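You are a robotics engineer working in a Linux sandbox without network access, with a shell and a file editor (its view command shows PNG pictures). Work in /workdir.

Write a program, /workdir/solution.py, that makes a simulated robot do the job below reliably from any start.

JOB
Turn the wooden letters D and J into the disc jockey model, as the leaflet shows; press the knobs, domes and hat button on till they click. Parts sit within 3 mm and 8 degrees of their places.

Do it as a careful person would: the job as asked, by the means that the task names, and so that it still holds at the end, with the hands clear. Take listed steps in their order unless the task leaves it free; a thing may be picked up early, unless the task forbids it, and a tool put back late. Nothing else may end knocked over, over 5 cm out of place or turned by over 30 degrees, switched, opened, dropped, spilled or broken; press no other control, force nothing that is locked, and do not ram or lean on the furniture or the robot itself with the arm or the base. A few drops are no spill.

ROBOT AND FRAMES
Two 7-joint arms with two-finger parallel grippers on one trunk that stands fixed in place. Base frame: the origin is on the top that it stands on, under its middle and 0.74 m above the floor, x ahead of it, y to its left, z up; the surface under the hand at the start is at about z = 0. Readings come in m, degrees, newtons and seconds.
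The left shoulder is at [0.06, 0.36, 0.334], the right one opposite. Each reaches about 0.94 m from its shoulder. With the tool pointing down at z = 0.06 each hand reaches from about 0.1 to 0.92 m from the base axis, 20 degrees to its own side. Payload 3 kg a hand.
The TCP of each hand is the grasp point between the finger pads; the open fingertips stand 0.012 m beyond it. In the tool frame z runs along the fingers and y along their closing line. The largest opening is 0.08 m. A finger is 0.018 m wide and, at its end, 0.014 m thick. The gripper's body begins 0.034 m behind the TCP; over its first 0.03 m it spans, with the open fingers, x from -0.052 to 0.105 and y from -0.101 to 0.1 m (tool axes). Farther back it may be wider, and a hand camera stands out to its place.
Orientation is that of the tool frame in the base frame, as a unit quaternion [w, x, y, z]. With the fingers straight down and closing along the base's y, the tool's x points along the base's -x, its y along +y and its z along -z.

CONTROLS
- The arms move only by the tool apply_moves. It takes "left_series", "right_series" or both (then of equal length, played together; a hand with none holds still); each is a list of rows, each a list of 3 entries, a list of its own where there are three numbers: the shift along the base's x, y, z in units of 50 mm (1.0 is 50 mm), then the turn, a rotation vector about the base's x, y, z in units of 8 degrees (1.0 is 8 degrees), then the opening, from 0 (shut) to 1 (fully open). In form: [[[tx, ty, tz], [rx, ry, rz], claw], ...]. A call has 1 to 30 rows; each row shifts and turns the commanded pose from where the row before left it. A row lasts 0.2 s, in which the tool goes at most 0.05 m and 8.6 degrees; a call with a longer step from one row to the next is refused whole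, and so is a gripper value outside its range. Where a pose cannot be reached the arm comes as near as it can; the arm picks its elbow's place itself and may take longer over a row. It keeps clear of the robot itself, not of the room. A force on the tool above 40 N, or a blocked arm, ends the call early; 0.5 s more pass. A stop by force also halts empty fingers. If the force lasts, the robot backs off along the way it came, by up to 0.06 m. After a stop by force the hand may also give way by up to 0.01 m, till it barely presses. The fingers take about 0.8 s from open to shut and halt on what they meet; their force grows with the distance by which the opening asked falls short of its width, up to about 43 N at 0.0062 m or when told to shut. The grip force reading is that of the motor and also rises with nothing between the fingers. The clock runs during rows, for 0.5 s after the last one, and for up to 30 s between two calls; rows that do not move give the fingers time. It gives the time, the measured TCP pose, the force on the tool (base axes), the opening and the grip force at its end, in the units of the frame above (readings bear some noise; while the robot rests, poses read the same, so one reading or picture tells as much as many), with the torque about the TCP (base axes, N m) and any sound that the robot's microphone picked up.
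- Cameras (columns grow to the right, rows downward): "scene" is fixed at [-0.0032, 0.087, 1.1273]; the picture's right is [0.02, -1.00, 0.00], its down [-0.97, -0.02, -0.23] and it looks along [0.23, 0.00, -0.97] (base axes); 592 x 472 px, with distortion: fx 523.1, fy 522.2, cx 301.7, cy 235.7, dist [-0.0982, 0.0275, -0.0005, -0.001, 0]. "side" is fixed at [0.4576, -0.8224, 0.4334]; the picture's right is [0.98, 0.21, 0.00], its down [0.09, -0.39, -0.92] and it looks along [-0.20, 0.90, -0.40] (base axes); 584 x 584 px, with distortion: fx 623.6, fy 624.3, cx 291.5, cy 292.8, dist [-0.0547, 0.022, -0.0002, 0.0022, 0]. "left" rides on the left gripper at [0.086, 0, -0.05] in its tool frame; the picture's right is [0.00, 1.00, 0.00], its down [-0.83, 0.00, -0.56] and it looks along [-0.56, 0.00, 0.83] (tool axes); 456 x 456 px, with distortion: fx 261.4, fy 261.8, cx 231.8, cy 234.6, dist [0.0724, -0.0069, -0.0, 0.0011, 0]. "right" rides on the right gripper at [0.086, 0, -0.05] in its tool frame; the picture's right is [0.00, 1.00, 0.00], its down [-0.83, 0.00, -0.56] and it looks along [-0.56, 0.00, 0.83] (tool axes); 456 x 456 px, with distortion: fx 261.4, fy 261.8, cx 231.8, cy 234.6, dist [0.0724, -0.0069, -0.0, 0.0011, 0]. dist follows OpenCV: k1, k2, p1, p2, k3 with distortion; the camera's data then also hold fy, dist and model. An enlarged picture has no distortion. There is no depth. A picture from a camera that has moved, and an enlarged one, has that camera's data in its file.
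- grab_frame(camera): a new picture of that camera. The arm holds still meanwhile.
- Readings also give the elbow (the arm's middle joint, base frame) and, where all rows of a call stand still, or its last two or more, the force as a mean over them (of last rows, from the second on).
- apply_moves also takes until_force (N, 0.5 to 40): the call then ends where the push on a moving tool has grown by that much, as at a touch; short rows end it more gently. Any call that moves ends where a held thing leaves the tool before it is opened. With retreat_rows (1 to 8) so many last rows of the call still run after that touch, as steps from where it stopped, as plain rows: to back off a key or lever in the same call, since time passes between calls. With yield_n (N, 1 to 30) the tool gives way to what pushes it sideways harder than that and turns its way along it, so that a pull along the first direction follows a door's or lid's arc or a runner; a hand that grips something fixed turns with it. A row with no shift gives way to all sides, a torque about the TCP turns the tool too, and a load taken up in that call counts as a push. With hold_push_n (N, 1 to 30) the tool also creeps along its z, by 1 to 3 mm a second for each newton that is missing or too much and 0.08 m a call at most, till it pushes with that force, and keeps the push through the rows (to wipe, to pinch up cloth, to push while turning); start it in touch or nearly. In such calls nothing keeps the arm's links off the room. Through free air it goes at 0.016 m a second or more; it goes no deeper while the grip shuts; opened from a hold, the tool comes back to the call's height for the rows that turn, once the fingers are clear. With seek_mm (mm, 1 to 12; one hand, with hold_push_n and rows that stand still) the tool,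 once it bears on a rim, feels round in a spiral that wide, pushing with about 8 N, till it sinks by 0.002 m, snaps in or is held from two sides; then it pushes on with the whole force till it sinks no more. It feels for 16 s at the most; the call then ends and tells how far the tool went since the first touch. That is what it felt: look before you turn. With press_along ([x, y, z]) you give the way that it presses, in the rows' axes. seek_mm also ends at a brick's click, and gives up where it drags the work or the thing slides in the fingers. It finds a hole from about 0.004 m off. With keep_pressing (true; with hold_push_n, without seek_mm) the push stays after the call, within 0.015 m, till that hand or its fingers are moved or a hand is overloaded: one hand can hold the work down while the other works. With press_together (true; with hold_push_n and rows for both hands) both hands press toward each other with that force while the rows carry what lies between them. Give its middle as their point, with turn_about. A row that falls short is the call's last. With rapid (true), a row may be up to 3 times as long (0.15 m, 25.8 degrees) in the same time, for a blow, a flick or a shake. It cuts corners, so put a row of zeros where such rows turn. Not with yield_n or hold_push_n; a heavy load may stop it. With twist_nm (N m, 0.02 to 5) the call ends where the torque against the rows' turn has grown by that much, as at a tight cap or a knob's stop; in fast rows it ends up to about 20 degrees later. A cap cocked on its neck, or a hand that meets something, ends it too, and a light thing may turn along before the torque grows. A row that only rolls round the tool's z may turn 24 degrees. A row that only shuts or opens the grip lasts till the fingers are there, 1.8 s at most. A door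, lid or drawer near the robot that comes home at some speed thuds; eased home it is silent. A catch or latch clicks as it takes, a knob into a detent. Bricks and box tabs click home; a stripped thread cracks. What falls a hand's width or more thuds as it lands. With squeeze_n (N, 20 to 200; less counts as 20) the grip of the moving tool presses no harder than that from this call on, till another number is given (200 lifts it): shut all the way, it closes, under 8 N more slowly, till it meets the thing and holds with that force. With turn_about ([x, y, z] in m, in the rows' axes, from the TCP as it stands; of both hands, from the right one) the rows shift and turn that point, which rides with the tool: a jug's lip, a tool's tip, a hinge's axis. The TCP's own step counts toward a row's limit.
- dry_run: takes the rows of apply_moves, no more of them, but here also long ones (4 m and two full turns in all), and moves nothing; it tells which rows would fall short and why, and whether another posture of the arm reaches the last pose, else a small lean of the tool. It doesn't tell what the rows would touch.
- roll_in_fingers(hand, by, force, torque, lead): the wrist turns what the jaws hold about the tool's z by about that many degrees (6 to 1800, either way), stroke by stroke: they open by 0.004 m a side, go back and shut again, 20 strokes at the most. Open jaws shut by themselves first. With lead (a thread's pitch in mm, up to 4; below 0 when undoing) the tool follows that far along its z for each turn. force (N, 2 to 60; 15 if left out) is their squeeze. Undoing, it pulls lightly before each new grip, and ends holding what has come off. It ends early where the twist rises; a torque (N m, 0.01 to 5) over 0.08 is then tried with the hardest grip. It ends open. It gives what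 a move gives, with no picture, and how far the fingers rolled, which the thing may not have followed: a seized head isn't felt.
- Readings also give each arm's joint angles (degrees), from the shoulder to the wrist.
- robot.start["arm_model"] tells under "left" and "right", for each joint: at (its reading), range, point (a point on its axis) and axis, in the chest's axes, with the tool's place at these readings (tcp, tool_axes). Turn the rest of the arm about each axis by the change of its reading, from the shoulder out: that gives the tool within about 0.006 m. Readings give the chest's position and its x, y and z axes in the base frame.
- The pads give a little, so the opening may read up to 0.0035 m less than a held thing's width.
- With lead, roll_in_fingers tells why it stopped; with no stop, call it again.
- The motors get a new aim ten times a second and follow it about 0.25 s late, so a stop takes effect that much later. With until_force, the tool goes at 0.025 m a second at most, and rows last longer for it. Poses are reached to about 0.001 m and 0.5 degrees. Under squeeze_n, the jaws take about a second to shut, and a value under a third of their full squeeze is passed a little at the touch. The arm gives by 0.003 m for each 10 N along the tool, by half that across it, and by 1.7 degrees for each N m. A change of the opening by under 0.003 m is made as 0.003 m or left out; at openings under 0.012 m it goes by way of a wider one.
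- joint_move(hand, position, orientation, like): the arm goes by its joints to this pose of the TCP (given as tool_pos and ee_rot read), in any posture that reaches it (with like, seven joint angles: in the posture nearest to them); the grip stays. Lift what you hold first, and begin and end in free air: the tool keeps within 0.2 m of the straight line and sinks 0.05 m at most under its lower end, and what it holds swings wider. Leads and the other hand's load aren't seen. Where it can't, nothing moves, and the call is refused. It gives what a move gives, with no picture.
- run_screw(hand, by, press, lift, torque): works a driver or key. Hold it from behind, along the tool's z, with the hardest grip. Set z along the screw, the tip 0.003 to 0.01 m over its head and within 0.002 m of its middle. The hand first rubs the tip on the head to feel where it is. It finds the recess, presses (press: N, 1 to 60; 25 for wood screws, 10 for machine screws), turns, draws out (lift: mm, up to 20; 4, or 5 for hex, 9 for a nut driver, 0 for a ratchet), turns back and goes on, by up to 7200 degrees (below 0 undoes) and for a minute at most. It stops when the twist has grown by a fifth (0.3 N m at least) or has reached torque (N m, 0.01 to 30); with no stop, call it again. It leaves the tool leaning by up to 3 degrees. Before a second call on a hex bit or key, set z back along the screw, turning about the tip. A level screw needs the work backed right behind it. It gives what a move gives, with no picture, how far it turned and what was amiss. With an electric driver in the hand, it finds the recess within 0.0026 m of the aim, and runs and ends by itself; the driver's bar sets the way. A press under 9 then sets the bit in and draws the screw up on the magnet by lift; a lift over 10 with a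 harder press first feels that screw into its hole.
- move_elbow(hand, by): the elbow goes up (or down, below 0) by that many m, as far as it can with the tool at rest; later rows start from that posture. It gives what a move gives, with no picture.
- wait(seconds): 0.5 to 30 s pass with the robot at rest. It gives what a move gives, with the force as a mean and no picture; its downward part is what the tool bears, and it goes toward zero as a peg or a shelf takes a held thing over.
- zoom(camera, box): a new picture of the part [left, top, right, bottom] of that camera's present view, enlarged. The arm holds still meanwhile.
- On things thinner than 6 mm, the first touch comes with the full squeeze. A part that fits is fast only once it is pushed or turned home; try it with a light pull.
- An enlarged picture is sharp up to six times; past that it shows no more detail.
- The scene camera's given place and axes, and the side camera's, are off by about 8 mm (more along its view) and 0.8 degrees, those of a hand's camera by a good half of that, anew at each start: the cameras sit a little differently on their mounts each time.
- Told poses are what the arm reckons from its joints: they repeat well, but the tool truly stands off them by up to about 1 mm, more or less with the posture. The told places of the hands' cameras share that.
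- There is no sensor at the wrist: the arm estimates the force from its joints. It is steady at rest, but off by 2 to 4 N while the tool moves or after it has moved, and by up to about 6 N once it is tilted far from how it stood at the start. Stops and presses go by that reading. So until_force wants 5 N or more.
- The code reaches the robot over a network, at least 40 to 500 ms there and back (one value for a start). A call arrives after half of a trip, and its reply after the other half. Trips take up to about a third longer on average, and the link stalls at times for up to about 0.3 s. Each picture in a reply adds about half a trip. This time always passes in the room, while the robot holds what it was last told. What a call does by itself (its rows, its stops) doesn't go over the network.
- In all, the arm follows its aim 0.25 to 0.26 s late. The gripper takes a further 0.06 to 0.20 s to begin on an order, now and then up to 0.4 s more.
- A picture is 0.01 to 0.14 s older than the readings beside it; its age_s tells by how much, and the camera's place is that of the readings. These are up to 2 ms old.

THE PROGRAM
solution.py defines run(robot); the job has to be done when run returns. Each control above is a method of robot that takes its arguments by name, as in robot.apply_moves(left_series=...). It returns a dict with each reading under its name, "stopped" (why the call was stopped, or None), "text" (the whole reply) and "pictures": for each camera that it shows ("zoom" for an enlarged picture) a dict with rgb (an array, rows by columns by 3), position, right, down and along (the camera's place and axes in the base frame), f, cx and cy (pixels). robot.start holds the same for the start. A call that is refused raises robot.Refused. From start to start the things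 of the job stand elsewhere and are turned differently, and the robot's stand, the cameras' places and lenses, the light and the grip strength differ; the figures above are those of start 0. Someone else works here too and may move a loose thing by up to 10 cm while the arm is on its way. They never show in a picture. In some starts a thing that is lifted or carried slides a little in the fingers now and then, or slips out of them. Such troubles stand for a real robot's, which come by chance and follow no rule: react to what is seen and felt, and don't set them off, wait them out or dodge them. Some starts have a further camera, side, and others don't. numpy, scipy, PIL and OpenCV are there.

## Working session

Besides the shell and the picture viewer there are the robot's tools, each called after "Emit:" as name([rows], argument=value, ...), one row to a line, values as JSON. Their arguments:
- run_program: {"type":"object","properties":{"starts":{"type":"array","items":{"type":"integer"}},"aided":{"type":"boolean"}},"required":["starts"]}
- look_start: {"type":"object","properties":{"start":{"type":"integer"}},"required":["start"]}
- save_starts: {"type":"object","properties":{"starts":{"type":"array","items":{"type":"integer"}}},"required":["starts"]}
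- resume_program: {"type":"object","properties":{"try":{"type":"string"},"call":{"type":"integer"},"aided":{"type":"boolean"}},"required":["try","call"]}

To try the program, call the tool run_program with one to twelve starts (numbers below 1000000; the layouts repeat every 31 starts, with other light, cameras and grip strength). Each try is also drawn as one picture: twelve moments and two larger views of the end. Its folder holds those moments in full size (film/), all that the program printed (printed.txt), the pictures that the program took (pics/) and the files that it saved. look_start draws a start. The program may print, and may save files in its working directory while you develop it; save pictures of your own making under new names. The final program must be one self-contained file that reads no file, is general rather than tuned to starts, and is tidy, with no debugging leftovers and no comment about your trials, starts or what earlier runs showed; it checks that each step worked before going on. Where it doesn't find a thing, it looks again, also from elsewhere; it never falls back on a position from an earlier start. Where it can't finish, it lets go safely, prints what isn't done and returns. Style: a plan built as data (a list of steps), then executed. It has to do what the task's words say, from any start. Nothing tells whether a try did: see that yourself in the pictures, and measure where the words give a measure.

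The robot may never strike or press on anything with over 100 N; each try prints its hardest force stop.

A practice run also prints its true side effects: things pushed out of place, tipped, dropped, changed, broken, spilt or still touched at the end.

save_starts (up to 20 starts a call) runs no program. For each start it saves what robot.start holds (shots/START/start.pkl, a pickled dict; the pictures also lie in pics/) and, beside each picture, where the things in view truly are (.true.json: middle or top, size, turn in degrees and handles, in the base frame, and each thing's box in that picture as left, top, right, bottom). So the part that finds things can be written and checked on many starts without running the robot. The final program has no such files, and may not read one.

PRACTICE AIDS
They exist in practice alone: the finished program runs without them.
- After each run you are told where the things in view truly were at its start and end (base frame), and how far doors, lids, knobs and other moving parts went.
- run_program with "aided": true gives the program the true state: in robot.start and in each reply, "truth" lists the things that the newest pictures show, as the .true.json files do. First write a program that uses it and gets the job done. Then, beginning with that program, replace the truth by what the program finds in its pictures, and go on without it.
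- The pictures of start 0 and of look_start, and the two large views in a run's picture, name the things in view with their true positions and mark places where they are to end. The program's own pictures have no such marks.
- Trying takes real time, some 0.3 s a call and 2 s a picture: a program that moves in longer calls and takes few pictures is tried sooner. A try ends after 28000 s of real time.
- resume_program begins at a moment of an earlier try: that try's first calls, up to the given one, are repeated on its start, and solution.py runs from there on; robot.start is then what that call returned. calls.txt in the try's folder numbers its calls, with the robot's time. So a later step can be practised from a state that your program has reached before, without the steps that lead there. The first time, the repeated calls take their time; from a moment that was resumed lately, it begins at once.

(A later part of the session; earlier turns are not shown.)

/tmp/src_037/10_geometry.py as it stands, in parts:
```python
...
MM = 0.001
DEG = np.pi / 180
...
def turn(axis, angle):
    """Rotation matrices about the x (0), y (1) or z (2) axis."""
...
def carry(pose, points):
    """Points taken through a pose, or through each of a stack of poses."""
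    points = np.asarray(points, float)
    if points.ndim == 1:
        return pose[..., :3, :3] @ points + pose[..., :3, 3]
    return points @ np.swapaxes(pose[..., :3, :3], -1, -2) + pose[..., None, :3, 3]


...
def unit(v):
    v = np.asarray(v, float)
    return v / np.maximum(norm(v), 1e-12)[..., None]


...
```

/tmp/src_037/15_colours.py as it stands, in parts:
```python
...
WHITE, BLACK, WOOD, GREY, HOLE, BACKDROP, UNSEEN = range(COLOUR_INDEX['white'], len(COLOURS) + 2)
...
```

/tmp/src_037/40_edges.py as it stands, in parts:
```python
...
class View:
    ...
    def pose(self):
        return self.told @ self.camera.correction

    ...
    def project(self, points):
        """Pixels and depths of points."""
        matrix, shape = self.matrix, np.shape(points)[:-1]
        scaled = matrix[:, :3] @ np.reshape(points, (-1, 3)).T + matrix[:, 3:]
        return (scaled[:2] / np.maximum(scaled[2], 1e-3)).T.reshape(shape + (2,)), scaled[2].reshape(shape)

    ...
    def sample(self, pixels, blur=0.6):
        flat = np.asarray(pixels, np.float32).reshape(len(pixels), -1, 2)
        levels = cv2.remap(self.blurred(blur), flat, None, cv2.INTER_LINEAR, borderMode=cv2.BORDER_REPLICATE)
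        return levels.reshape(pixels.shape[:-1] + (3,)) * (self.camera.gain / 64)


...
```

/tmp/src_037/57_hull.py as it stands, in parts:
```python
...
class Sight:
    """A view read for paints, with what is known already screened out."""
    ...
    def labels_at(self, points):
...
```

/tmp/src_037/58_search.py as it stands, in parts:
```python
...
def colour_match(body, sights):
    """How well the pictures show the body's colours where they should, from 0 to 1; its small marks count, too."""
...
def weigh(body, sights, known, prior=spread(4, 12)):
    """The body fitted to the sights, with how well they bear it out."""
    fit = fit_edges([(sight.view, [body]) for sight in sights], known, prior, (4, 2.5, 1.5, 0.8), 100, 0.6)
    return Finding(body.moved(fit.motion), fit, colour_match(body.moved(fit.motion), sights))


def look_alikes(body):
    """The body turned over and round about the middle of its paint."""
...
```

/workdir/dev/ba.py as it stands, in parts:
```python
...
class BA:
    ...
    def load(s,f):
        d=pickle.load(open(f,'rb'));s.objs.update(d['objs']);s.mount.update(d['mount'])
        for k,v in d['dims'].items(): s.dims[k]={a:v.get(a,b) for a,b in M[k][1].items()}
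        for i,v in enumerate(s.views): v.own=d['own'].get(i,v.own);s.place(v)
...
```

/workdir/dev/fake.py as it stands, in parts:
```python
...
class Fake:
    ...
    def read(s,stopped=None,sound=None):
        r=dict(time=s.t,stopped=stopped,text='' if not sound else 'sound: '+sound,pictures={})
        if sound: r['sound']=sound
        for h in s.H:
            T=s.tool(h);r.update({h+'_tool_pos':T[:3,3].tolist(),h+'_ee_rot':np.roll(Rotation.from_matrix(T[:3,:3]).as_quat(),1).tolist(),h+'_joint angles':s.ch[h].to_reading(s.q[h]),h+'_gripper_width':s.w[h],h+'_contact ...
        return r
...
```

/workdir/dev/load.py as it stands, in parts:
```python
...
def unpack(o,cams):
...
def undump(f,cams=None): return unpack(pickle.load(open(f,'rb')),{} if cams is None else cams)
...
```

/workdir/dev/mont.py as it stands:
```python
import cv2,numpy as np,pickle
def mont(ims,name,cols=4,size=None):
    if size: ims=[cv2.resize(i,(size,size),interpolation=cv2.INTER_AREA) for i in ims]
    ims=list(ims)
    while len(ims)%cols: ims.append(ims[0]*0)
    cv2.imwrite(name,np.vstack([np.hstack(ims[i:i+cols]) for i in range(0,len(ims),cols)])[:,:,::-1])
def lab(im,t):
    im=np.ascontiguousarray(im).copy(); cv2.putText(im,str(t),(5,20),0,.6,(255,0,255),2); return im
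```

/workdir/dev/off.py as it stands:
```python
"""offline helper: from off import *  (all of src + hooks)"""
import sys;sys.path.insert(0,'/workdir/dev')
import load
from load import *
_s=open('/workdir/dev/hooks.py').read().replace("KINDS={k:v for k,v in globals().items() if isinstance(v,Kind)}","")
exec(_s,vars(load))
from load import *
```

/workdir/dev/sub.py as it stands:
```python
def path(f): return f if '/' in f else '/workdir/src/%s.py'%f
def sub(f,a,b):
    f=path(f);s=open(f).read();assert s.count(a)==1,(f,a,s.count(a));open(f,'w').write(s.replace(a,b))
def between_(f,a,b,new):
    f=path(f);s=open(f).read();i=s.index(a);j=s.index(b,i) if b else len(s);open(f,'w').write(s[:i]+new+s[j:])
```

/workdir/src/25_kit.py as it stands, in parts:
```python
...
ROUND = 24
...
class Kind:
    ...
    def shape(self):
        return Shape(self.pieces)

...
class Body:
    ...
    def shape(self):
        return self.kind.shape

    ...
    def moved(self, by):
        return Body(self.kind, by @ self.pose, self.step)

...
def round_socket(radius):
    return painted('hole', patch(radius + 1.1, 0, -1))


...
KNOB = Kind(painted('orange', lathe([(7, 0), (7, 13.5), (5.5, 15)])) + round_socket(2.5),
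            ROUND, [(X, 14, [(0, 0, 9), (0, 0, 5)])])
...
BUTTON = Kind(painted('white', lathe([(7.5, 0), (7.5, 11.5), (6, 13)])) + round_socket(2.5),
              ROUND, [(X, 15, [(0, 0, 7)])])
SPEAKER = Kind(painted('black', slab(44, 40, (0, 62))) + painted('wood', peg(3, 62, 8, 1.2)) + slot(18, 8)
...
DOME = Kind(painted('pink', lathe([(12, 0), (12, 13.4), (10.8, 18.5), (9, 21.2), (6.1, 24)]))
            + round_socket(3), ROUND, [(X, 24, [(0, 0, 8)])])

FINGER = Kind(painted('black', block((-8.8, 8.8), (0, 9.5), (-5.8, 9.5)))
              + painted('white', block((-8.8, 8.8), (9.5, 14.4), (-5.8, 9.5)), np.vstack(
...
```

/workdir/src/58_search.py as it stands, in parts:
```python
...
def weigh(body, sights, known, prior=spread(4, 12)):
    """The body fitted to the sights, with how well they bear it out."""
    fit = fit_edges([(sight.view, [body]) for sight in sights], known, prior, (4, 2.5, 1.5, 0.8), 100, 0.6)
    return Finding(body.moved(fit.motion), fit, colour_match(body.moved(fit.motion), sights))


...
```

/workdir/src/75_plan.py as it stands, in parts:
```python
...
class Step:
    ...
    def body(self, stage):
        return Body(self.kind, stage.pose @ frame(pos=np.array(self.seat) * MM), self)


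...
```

View /workdir/tmp/a.png

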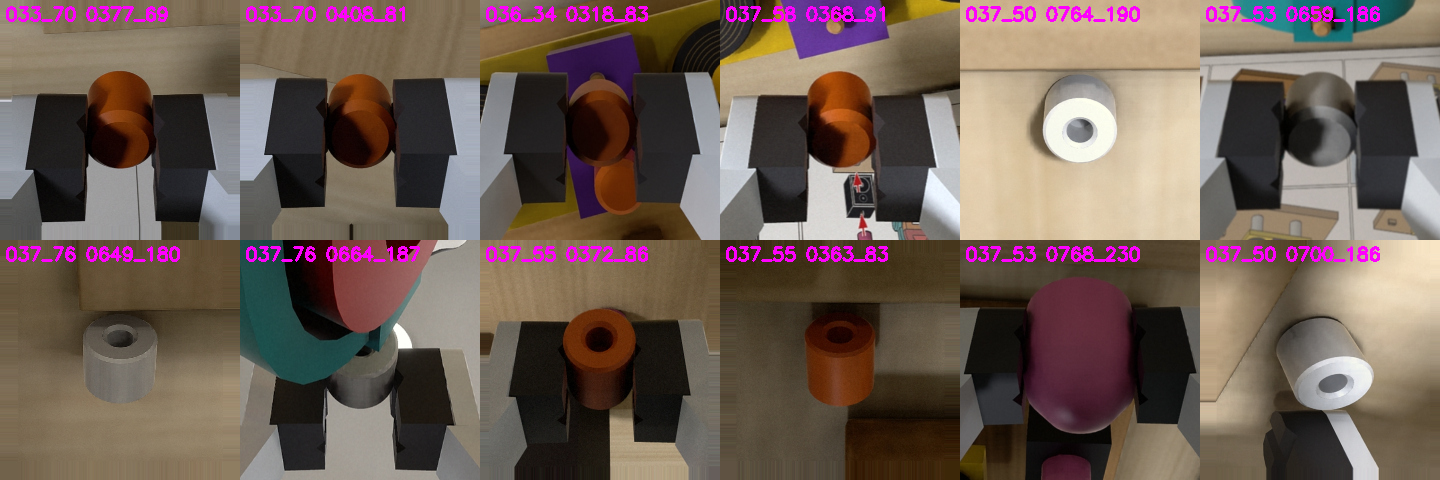

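```bash
cd /workdir; cat src/65_reach.py; cat tmp/p13.py; sed -n 145,178p src/70_cell.py
```

```text
# ----------------------------------------------------------------------------
# Choosing grasps, and the lanes along which a hand comes and goes
# ----------------------------------------------------------------------------

SLACK = 0.008     # the fingers open so much wider than the part
STANDOFF = 0.04   # the empty hand comes and goes so far along its fingers
LEAST_GAP = 0.0008
HAND_UNDERSIDE = np.array([[(x, y, z) for x, y, z in (
    (0.108, 0.01 * s, -0.047), (0.016, 0.1 * s, -0.0335), (-0.016, 0.1 * s, -0.0335), (0.029, 0.1 * s, -0.055),
    (-0.029, 0.1 * s, -0.055), (-0.05, 0.015 * s, -0.044))] for s in np.linspace(-1, 1, 21)])
PAD_OFFSETS = np.array([*itertools.product((0, -4, 4), [0], (2, 5, 7, 8.7)), *itertools.product((-6, 6), [0], (7.5, 9))])


@dataclass(eq=False)
class Grasps:
    """Tool poses in a part's frame, with the width that each holds, its cost, and which of them are turned alike."""
    poses: np.ndarray
    widths: np.ndarray
    costs: np.ndarray
    groups: np.ndarray

    @staticmethod
    def single(pose, width):
        return Grasps(pose[None], np.array([width]), np.zeros(1), np.zeros(1, int))


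@lru_cache
def grasps_of(kind, lever=np.inf):
    """Grasps all round each pinch of a kind, up to a lever from its socket's axis, in which the pads meet nothing else.

    Deep, central and near the socket is cheap.
    """
    found, cloud = [], kind.shape.cloud.astype(np.float32)
    ways = itertools.product(enumerate(kind.pinches), np.arange(24) * 15 * DEG, (0, np.pi))
    for group, ((rank, (axis, width, places)), angle, flip) in enumerate(ways):
        across = unit(np.cross(axis, Z if abs(axis[2]) < 0.99 else X))
        rot = np.c_[across, axis, np.cross(across, axis)] @ turn(1, angle) @ turn(2, flip)
        for place, offset in itertools.product([p for p in np.array(places) if norm(p[:2]) * MM < lever], PAD_OFFSETS):
            pose = frame(rot, (place - rot @ offset) * MM)
            fingers, hand = hand_distances(cloud, pose, width * MM + SLACK)
            if fingers > 1.5 * MM and hand > 2 * MM and hand_distances(cloud, pose, width * MM)[0] > -0.9 * MM:
                cost = 0.04 * rank + 0.012 * offset[0] ** 2 + 0.004 * offset[2] ** 2 + 0.012 * norm(place[:2])
                found.append((pose, width * MM, cost, group))
    return Grasps(*map(np.array, zip(*found)))


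def backed(pose, distance=STANDOFF):
    return pose @ frame(pos=-distance * Z)


def stations(start, end, step):
    """Poses along a straight way, at most a step apart, without its start."""
    count = int(gap(start, end)[0] / step) + 1
    return frame(start[:3, :3], np.linspace(start[:3, 3], end[:3, 3], count + 1)[1:])


def tightness(gaps, least):
    """The cost of gaps at the fingers and at the hand's body; infinite if they are too narrow."""
    if gaps[0] < least or gaps[1] < least + 2 * MM:
        return np.inf
    return 150 * max(0, 3 * MM - gaps[0]) + 80 * max(0, 9 * MM - gaps[1])


def follow_ways(chain, space, q, ways, least=0.01):
    """Where postures end up along each of several ways from one pose, and the cost of close calls and wild swings."""
    ends, room, berth, swing = [], np.full(len(q), np.inf), np.full(len(q), np.inf), np.zeros(len(q))
    for way in ways:
        here = q
        for pose in way:
            before, distance = here, gap(chain.tool(here), pose)[0]
            here, fine = chain.follow(here, pose)
            outer, own = space.arm_gaps(chain, here)
            room = np.minimum.reduce([room, outer, own - 0.008, np.where(fine, 0.25 * chain.margin(here), 0)])
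            berth = np.minimum(berth, own)
            swing = np.maximum(swing, travel_of(before, here) / np.maximum(distance, 0.02))
        ends.append(here)
    costs = 30 * np.maximum(0.025 - room, 0) + 20 * np.maximum(0.055 - berth, 0) + 0.2 * np.maximum(swing - 5, 0)
    return ends, np.where(room > least, costs, np.inf)


def lane_postures(chain, space, pose, ways):
    """The postures at the far end of the first way from which the arm gets along all, with their costs, the best first."""
    q, valid = chain.solve(pose[None], 24)
    q = q[valid]
    q = q[np.minimum(*space.arm_gaps(chain, q)) > 0.006] if len(q) else q
    if not len(q):
        return q, np.zeros(0)
    ends, costs = follow_ways(chain, space, q, [[pose, *way] for way in ways])
    costs += chain.awkwardness(q)
    order = np.argsort(costs)[:np.isfinite(costs).sum()]
    return ends[0][order], costs[order]


def least_awkwardness(chain, poses):
    solutions = (chain.solve(chunk, 12) for chunk in np.array_split(poses, len(poses) // 400 + 1))
    return np.concatenate([np.where(valid, chain.awkwardness(q), np.inf).min(1) for q, valid in solutions])


@dataclass
class Lane:
    """How a hand gets to a part and away."""
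    part: Body
    grasp: np.ndarray      # the tool's pose in the part's frame
    width: float
    ways: list             # tool poses from the part out to the entry, and out to the exit
    space: Space           # what stands close by
    slide: np.ndarray      # by which the part is pushed over the table, if at all
    postures: np.ndarray = None  # in which the arm may enter, the best first

    @property
    def pose(self):
        return self.part.pose @ self.grasp

    def allows(self, pose):
        """Whether the lane still serves for a pose a little off the one that it was made for."""
        distance, angle = gap(pose, self.pose)
        planned, actual = (self.space.hand_gaps(p, self.width + SLACK) for p in (self.pose, pose))
        return distance < 8 * MM and angle < 8 * DEG and np.all(actual > np.minimum(planned - 2 * MM, 0))


class Site:
    """The ways in which one hand can get at a part in any of several poses at one place, to take it or to leave it.

    A table holds the costs by grasp and pose; its entries rise as they are checked, first for the hand, then for the arm.
    With a slide, the hand pushes the part so far over the table before it lifts.
    """

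    def __init__(self, hand, part, part_poses, grasps, placing, least_gap=LEAST_GAP, given_costs=0, slide=0 * X):
        cell = hand.cell
        self.hand, self.part, self.grasps, self.placing, self.least_gap = hand, part, grasps, placing, least_gap
        self.slide = slide
        self.parts = [Body(part.kind, pose) for pose in part_poses]
        self.space = cell.space(hand, hand.other.rest_posture(self.parts[0].centre), more=self.parts[:1], without=[part])
        self.around = cell.near(self.parts[0].centre, 0.19 + norm(slide), without=[part])
        cloth = cell.cloth[cKDTree(self.parts[0].cloud).query(cell.cloth, distance_upper_bound=0.04)[0] > 0.03]
        self.close = Space(self.around, cloth, self.space.corner, None)
        leans = np.arccos(np.clip(-grasps.poses[:, :3, 2] @ part_poses[:, 2, :3].T, -1, 1))
        costs = given_costs + 0.4 * (leans / (45 * DEG)) ** 2
        rows, columns = np.nonzero(np.isfinite(costs) & (leans < 100 * DEG))
        poses = part_poses[columns] @ grasps.poses[rows]
        hopeful = self.in_the_open(poses, grasps.widths[rows] + SLACK)
        entries, poses = (rows[hopeful], columns[hopeful]), poses[hopeful]
        _, first, family = np.unique(grasps.groups[entries[0]] * len(part_poses) + entries[1],
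                                     return_index=True, return_inverse=True)
        self.awkwardness = np.full(costs.shape, np.inf)
        self.awkwardness[entries] = least_awkwardness(hand.chain, poses[first])[family]
        self.costs = costs + self.awkwardness
        self.costs[entries] += cell.rng.normal(0, cell.whim, len(first))[family]
        for pose in hand.shunned:
            distance, angle = gap(poses, pose)
            self.costs[entries] += 2 * np.exp(-(distance / 0.03) ** 2 - (angle / (20 * DEG)) ** 2)
        self.checks_left, self.misgivings, self.lanes = np.full(costs.shape, 2), np.zeros(costs.shape), {}

    @property
    def barred(self):
        """A column that is infinite for the grasps that are of no use here, and zero for the others."""
        return np.where(np.isfinite(self.costs).any(1, keepdims=True), 0, np.inf)

    def in_the_open(self, poses, openings):
        """A quick sieve: the indices of the poses in which the fingers are above their floor and the hand above all else."""
        origin, tops, kept = self.parts[0].centre - 0.3, np.zeros((150, 150)), np.arange(len(poses))

        def cells(points):
            return tuple(np.moveaxis(np.clip((points - origin)[..., :2] / 0.004, 0, 149).astype(int), -1, 0))

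        np.maximum.at(tops, cells(self.close.points), self.close.points[:, 2])
        for corner, side in itertools.product(box_corners(FINGER_BOXES[:1])[1::2], (1, -1)):
            tips = carry(poses[kept], corner * [1, side, 1]) + poses[kept, :3, 1] * side * openings[kept, None] / 2
            kept = kept[tips[:, 2] - self.hand.cell.floor_under(tips) > self.least_gap]
        for corners in HAND_UNDERSIDE:
            points = carry(poses[kept], corners)
            kept = kept[np.all(points[..., 2] > tops[cells(points)] + self.least_gap + 2 * MM, -1)]
        return kept

    def refine(self, entry):
        rise = self.check_arm(entry) if entry in self.lanes else self.check_hand(entry)
        self.costs[entry] += rise
        self.checks_left[entry] -= 1

    def check_hand(self, entry):
        part, grasp, width = self.parts[entry[1]], self.grasps.poses[entry[0]], self.grasps.widths[entry[0]]
        pose, load = part.pose @ grasp, Body(part.kind, inverse(grasp))
        end, opening = shifted(pose, self.slide), width + SLACK
        loaded = opening if self.slide.any() else width

        def passage(start, end, opening, step=0.018, by_part=True):
            for station in stations(start, end, step):
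                gaps = self.close.hand_gaps(station, opening)
                if by_part:
                    gaps = np.minimum(gaps, np.add(hand_distances(part.cloud, station, opening), 0.5 * MM))
                yield tightness(gaps, self.least_gap)

        def costs():
            yield from passage(pose, pose, opening)
            yield from passage(pose, end, loaded, 0.01, by_part=False)
            yield from passage(pose, standoff, opening)
            riders = np.vstack([finger_balls(loaded), load_balls(load)])
            tops.append(self.close.clear_above(shifted(end, STANDOFF * UP), riders))
            yield from passage(end, tops[0], loaded, by_part=False)
            tops.append(self.space.clear_above(standoff, finger_balls(opening)))
            yield from passage(standoff, tops[1], opening)

        standoff, tops, worst = backed(pose), [], 0
        for cost in costs():
            worst = max(worst, cost)
            if np.isinf(worst):
                return worst
        sweep = stations(pose, end, 0.06) if self.slide.any() else []
        ways = [[*sweep, *stations(end, tops[0], 0.06)], [standoff, *stations(standoff, tops[1], 0.06)]]
        self.lanes[entry] = Lane(part, grasp, width, ways if self.placing else ways[::-1], self.close, self.slide)
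        return worst + self.blindness(part, pose, width)

    def blindness(self, part, pose, width):
        """A cost for what the camera would miss, from just above: of the part, or of what lies round its seat."""
        hover = shifted(pose, 0.02 * UP)
        eye, screens = carry(hover, CAMERA_MOUNT[:3, 3]), finger_bodies(FINGER, hover, width)
        points = part.cloud[::len(part.shape.cloud) // 12]
        if self.placing:
            seat = part.pose[:3, 3]
            points = np.vstack([seat + 0.005 * UP + turn(2, np.arange(6) * 60 * DEG) @ (r * X) for r in (0.007, 0.018)])
            screens.append(part.moved(frame(pos=0.02 * UP)))
        return (0.8 if self.placing else 2.5) * np.mean(nearest_depth(self.around + screens, eye, points - eye) < 0.93)

    def check_arm(self, entry):
        lane = self.lanes[entry]
        lane.postures, costs = lane_postures(self.hand.chain, self.space, lane.pose, lane.ways)
        if not len(costs):
            self.misgivings[self.grasps.groups == self.grasps.groups[entry[0]], entry[1]] += 0.7
        return costs[0] - self.awkwardness[entry] if len(costs) else np.inf


def best_lanes(sites, limit=np.inf, effort=3000, haste=0.1):
    """The cheapest grasp that passes all checks at all sites: its cost and its lane at each.

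    Each check that an entry has yet to pass counts against it by a growing haste, so that not all near equals are tried.
    """
    grasp_costs = sites[0].grasps.costs
    rows = np.arange(len(grasp_costs))
    for _ in range(effort):
        rows = rows[grasp_costs[rows] + sum(site.costs[rows].min(1) for site in sites) < limit]
        if not len(rows):
            break
        ranks = [site.costs[rows] + (haste + site.misgivings[rows] / 2) * site.checks_left[rows] for site in sites]
        best = np.argmin(grasp_costs[rows] + sum(rank.min(1) for rank in ranks))
        entries = {site: (rows[best], rank[best].argmin()) for site, rank in zip(sites, ranks)}
        site = max(sites, key=lambda site: site.checks_left[entries[site]])
        if not site.checks_left[entries[site]]:
            return (grasp_costs[rows[best]] + sum(site.costs[entries[site]] for site in sites),
                    [site.lanes[entries[site]] for site in sites])
        site.refine(entries[site])
        haste += 0.002 * np.isfinite(site.costs[entries[site]])
    return np.inf, None
import sys;sys.path.insert(0,'/workdir/tmp')
from p1 import *
c=restore(None,f'runs/{sys.argv[1]}/cp_{sys.argv[2]}.pkl');c.cloth=heaped(c.cloth) if c.cloth[:,2].max()<.046 else c.cloth
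st=next(s for s in PLAN if s.name==sys.argv[3]);c.rescues=9;c.setbacks=0
print(sim_step(c,st)[0])
        """Whether a part sits on one of the right board's pegs."""
        pose = inverse(self.furniture[-1].pose) @ part.pose
        return pose[2, 2] > 0.95 and norm(HOLDERS[:, :2] * MM - pose[:2, 3]).min() < 9 * MM

    def on_table(self, points, margin):
        inward = (self.corner - points)[..., :2]
        return np.all((inward > margin) & (inward < TABLE - margin), -1)

    def settled(self, part):
        """The pose of a part as it would lie: flat on a face and on its floor, if it is all but so."""
        pose = part.pose
        if part.kind.turns == ROUND:
            pose = pose @ frame(turn(2, np.arctan2(pose[2, 0], -pose[2, 1])))
        part = flattened(Body(part.kind, pose))
        sinks = np.min(part.cloud[:, 2] - self.floor_under(part.cloud))
        return shifted(part.pose, -sinks * UP) if abs(sinks) < 2.5 * MM else part.pose

    def free_spots(self, part, count=3):
        """Places with a level floor and room round them, where a part can be put down; the best first."""
        spots = np.array(list(itertools.product(np.arange(0.2, self.corner[0] - 0.12, 0.02), np.arange(-0.5, 0.51, 0.02), [0])))
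        ring = turn(2, np.arange(12) * 30 * DEG) @ X
        floors = self.floor_under(spots[:, None] + np.vstack([ring * part.shape.radius * share for share in (0.5, 1.2)]))
        spots = (spots + floors[:, :1] * UP)[(np.ptp(floors, axis=1) == 0) & self.on_table(spots, 0.14)]
        points = np.vstack([self.cloth] + [body.cloud for body in self.bodies if body is not part])
        room = cKDTree(points[points[:, 2] > 0.008, :2]).query(spots[:, :2])[0]
        merit = np.minimum(room, 0.12) - 0.3 * np.abs(spots[:, 0] - 0.38) - 0.08 * np.abs(spots[:, 1])
        merit = np.where(room > part.shape.radius + 0.02, merit + self.rng.normal(0, 0.1 * self.whim, len(merit)), -np.inf)
        for _ in range(count):
            if np.isfinite(merit.max()):
                yield spots[merit.argmax()]
                merit[norm(spots - spots[merit.argmax()]) < 0.1] = -np.inf

    def move_model(self, motion, pivot):
        for body in self.model:
```

```bash
cd /workdir; cat > /tmp/ed.py <<'E'
from sub import *
sub('25_kit',"""              ROUND, [(X, 15, [(0, 0, 7)])])""","""              ROUND, [(X, 15, [(0, 0, 7)]), (X, 15, [(0, 0, 3.5)])])""")
sub('25_kit',"""            + round_socket(3), ROUND, [(X, 24, [(0, 0, 8)])])
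""","""            + round_socket(3), ROUND, [(X, 24, [(0, 0, 8)])])
CAPS = (KNOB, BUTTON, DOME)
""")
sub('58_search',"""@dataclass
class Finding:
    body: Body
    fit: Fit
    colour: float

    @property
    def evidence(self):
        return self.fit.evidence * self.colour
""",'''def ends_match(body, sights):
    """How well close pictures show a cap's socket at the end where it should be and not at the other, from 0.6 to 1."""
    ring, agreeing = turn(2, np.arange(12) * 30 * DEG) @ X, [True]
    for sight, hollow in itertools.product(sights if body.kind in CAPS else (), (True, False)):
        view, outward = sight.view, body.pose[:3, 2] * (-1 if hollow else 1)
        points = carry(body.pose, np.vstack([1.3 * MM * ring, 5 * MM * ring]) + (not hollow) * body.shape.high * Z)
        pixels, depths = view.project(points)
        if (unit(view.eye - points[0]) @ outward > 0.55 and view.focal[0] * MM / depths[0] > 2
                and np.all(sight.labels_at(points) != UNSEEN)):
            middle, rim = np.median(view.sample(pixels[:, None]).max(-1).reshape(2, -1), 1)
            agreeing.append((middle < 0.75 * rim) == hollow)
    return 0.6 + 0.4 * np.mean(agreeing)


@dataclass
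class Finding:
    body: Body
    fit: Fit
    colour: float
    ends: float

    @property
    def evidence(self):
        return self.fit.evidence * self.colour * self.ends
''')
sub('58_search',"""    return Finding(body.moved(fit.motion), fit, colour_match(body.moved(fit.motion), sights))
""","""    body = body.moved(fit.motion)
    return Finding(body, fit, colour_match(body, sights), ends_match(body, sights))
""")
E
PYTHONPATH=dev python /tmp/ed.py; time python tmp/p13.py 037_start50 s14 'hat button' 2>&1 | tail -12; sed -n 1,60p tmp/p1.py
```

```text
 | NUDGE (454,-307,6.2)y-121^178 r 1.4 w-8 15 [-20. -12.   0.] | NUDGE (437,-317,6.2)y-121^178 r 1.0 w-8 15 [20. 11.  0.] | NUDGE (454,-307,6.2)y-121^178 r 1.4 w-8 15 [-20. -12.   0.] | (437,-317,6.2)y-121^178 r 9.4 w15 45/30 | (280,180,13.5)y60^90 r 2.9 w15 15/75 156s
import sys;sys.path.insert(0,'/workdir/dev')
from off import *
def lean(p): return np.arccos(np.clip(-p[2,2],-1,1))/DEG
def stock(s):
    cps=sorted([f for f in glob.glob('/workdir/runs/*/cp_stock.pkl') if int(f.split('start')[1].split('/')[0])%31==s]) if s<31 else sorted(glob.glob(f'/workdir/runs/*_start{s}/cp_stock.pkl'))
    for f in cps[::-1]:
        c=restore(None,f)
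        if c.model:
            c.cloth=heaped(c.cloth) if c.cloth[:,2].max()<.046 else c.cloth;return c
    d=undump(sorted(glob.glob(f'/workdir/runs/*_start{s}/stock.pkl'))[-1]);c=Cell(types.SimpleNamespace(start=start(s)));c.corner=d['corner']
    c.loose,c.model,c.furniture,c.cloth=d['loose'],d['model'],d['furniture'],heaped(d['cloth']);c.doubt=.012
    return c
def show(m): return 'none' if not m.lanes else '%s %.1f w%.0f %s'%(m.hand.side[0],m.cost,m.lanes[0].width/MM,'/'.join('%.0f'%lean(l.pose) for l in m.lanes))
def toppled(b):
    ups=b.kind.rests[:,2,:3]@b.pose[:3,:3].T;up=ups[ups[:,2].argmax()];c=carry(b.pose,b.kind.middle);fl=CELL[0].floor_under(c[None])[0]
    return Body(b.kind,shifted(b.kind.standing(rot_onto(up,UP)@b.pose[:3,:3]),[c[0],c[1],fl]))
def upto(c,name):
    for st in PLAN:
        if st.name==name: return st
        P=[b for b in c.loose if b.kind is st.kind]
        if P: c.loose.remove(P[0])
        c.model.append(st.body(c.model[0]))
def sim_step(c,st):
    t0=time.time();txt='';bad=False
    for k in range(8):
        P=[b for b in c.loose if b.kind is st.kind]
        if not P: return 'MISSING',True
        c.attempts[st]=k
        try: r=plan_rescue(c,st);m=r or plan_fetch(c,st,P)
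        except Setback: txt+=' NONE '+desc(P[0]);c.loose.remove(P[0]);bad=True;break
        if r: txt+=' | RESCUE'
        c.loose.remove(m.part);sl=m.lanes[0].slide
        if sl.any():
            bad=True;txt+=' | NUDGE %s %s %s'%(desc(m.part),show(m),(sl/MM).round());c.loose.append(m.part.moved(frame(pos=sl-.003*unit(sl))));continue
        txt+=' | '+desc(m.part)+' '+show(m);bad|=m.cost>3.5 or not m.target.final
        if m.target.final: break
        c.stops[st]+=m.part.kind is st.kind
        c.loose.append(toppled(m.lanes[1].part))
    return txt.replace(KNAME[st.kind][:7],'')+' %.0fs'%(time.time()-t0),bad
if __name__=='__main__':
  for a in sys.argv[1:]:
    s=int(a);c=stock(s);T0=time.time();out=[]
    for st in PLAN:
        txt,bad=sim_step(c,st)
        if bad: out.append('  %s%s'%(st.name,txt))
        c.model.append(st.body(c.model[0]))
    print('layout',s,'%.0fs'%(time.time()-T0));print('\n'.join(out),flush=True)
real	2m36.787s
user	2m33.511s
sys	0m0.274s
```

```bash
cd /workdir; cat > tmp/h3.py <<'E'
import sys;sys.path.insert(0,'/workdir/dev')
from load import *
corner=np.array([2,2,0.])
for d,fs in (('037_start50',['0764_190','0766_191']),('037_start50',['0700_186']),('037_start76',['0649_180']),('037_start55',['0363_83','0365_84'])):
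    cams={};os_=[undump(f'/workdir/runs/{d}/ov/{f}.pkl',cams) for f in fs];b=os_[-1]['bodies'][0]
    corner=pickle.load(open(f'/workdir/runs/{d}/cp_stock.pkl','rb'))['corner']
    S=[Sight(o['view'],o['others'],corner) for o in os_]
    for body in [b]+look_alikes(b):
        f=weigh(body,S,os_[0]['others']);print(d,fs,'up %.2f'%f.body.pose[2,2],'share %.2f colour %.2f ends %.2f ev %.1f'%(f.fit.share,f.colour,f.ends,f.evidence))
# upright caps, first watch pictures
n=0
for d in sorted(glob.glob('/workdir/runs/037_*')):
    corner=pickle.load(open(f'{d}/cp_stock.pkl','rb'))['corner'];out=[]
    for f in sorted(glob.glob(d+'/ov/*.pkl')):
        raw=pickle.load(open(f,'rb'))
        if len(raw['bodies'])!=1 or raw['bodies'][0]['kind'] not in('KNOB','BUTTON','DOME') or not raw['others']: continue
        o=unpack(raw,{});b=o['bodies'][0];S=[Sight(o['view'],o['others'],corner)]
        out.append('%.1f/%.1f'%(ends_match(b,S),ends_match(look_alikes(b)[0],S)))
    import collections;print(d[-7:],dict(collections.Counter(out)))
E
time timeout 550 python tmp/h3.py
```

```text
037_start50 ['0764_190', '0766_191'] up 1.00 share 0.84 colour 1.00 ends 0.73 ev 79.6
037_start50 ['0764_190', '0766_191'] up -1.00 share 0.95 colour 0.98 ends 1.00 ev 126.7
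037_start50 ['0700_186'] up -1.00 share 0.91 colour 0.96 ends 1.00 ev 67.0
037_start50 ['0700_186'] up 1.00 share 0.90 colour 0.95 ends 0.80 ev 49.0
037_start76 ['0649_180'] up 0.06 share 0.98 colour 0.92 ends 1.00 ev 68.2
037_start76 ['0649_180'] up -0.08 share 0.91 colour 0.89 ends 1.00 ev 50.9
037_start55 ['0363_83', '0365_84'] up 0.06 share 0.93 colour 0.91 ends 1.00 ev 124.9
037_start55 ['0363_83', '0365_84'] up -0.01 share 0.86 colour 0.90 ends 0.73 ev 77.4
start49 {'1.0/0.8': 20, '1.0/1.0': 7}
start50 {'1.0/0.8': 29, '0.8/1.0': 2, '1.0/1.0': 18}
start52 {'1.0/0.8': 17, '1.0/1.0': 8}
start53 {'1.0/0.8': 27, '1.0/1.0': 51}
start54 {'1.0/0.8': 19, '1.0/1.0': 6}
start55 {'1.0/0.8': 21, '1.0/1.0': 10}
start56 {'1.0/0.8': 18, '1.0/1.0': 9}
start58 {'1.0/1.0': 17, '1.0/0.8': 19}
start60 {'1.0/0.8': 18, '1.0/1.0': 7}
start61 {'1.0/0.8': 20, '1.0/1.0': 6}
start66 {'1.0/0.8': 15, '1.0/1.0': 10}
start76 {'1.0/0.8': 13, '1.0/1.0': 17}
real	0m42.854s
user	1m14.769s
sys	0m4.305s
```

```bash
cd /workdir; cp solution.py /tmp/solution_037.py; cat dev/build.sh; cat > tmp/unused.py <<'E'
import ast,re,sys,collections
src=open(sys.argv[1]).read();t=ast.parse(src)
defs=[]
for n in t.body:
    if isinstance(n,(ast.FunctionDef,ast.ClassDef)):
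        defs.append(n.name)
        if isinstance(n,ast.ClassDef): defs+=[m.name for m in n.body if isinstance(m,ast.FunctionDef) and not m.name.startswith('__')]
    elif isinstance(n,ast.Assign):
        for x in n.targets:
            defs+=[y.id for y in ast.walk(x) if isinstance(y,ast.Name)]
    elif isinstance(n,(ast.Import,ast.ImportFrom)): defs+=[a.asname or a.name for a in n.names]
use=collections.Counter()
for n in ast.walk(t):
    if isinstance(n,ast.Name) and isinstance(n.ctx,ast.Load): use[n.id]+=1
    if isinstance(n,ast.Attribute) and isinstance(n.ctx,ast.Load): use[n.attr]+=1
print('unused',[d for d in defs if not use[d]])
stores={n.attr for n in ast.walk(t) if isinstance(n,ast.Attribute) and isinstance(n.ctx,ast.Store)}
print('attrs never read',[a for a in stores if not use[a]])
for i,l in enumerate(src.split('\n'),1):
    if len(l)>125: print(i,len(l),l[:90])
E
mkdir -p /tmp/b; sed 's#> */workdir/solution.py#> /tmp/b/final.py#' dev/build.sh >/dev/null; dev/build.sh; cp solution.py /tmp/b/final.py; cp /tmp/solution_037.py solution.py; python tmp/unused.py /tmp/b/final.py; python -m pyflakes /tmp/b/final.py 2>&1 | head
```

```text
#!/bin/bash
# build.sh dev [files] -> development solution.py (with hooks, #F lines dropped); build.sh -> final program (#D lines dropped)
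cd /workdir
if [ $# = 0 ]; then cat src/[1-9]*.py | grep -v '#D$' | sed 's/  #F$//' > solution.py
else shift; cat src/[1-9]*.py dev/hooks.py "$@" | grep -v '#F$' > solution.py; fi
python -c "compile(open('/workdir/solution.py').read(),'s','exec')" && wc -l solution.py
cat src/[1-9]*.py | grep -oE '^(def|class) \w+|^[A-Z_]+ =' | sed 's/^def //;s/^class //' | sort | uniq -d | sed 's/^/DUPLICATE /'
3198 solution.py
unused ['GREY', 'hand_bodies']
attrs never read []
942 127     near = (angle_between(centres, middle) < width + np.arcsin(np.minimum(1, radii / norm(
1154 145 FOOT = Kind(painted('white', lathe([(74, 0), (74, 15), (60, 130)]), np.vstack([block((-155
1361 130         nearest = np.argmin(self.border_terms @ np.float32([*np.moveaxis(pixels, -1, 0), d
1775 130         """Folded high over the shoulder, the most outward first, then with the upper arm 
2233 128         spots = np.array(list(itertools.product(np.arange(0.2, self.corner[0] - 0.12, 0.02
2400 126         left, right = (find_slab(views, BOARD, self.table_middle + side * 0.3 * Y, 0.25, r
2413 128             return alike(part.kind, best.body.pose, part.pose, distance, angle) and gap(be
python3.13: No module named pyflakes
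```

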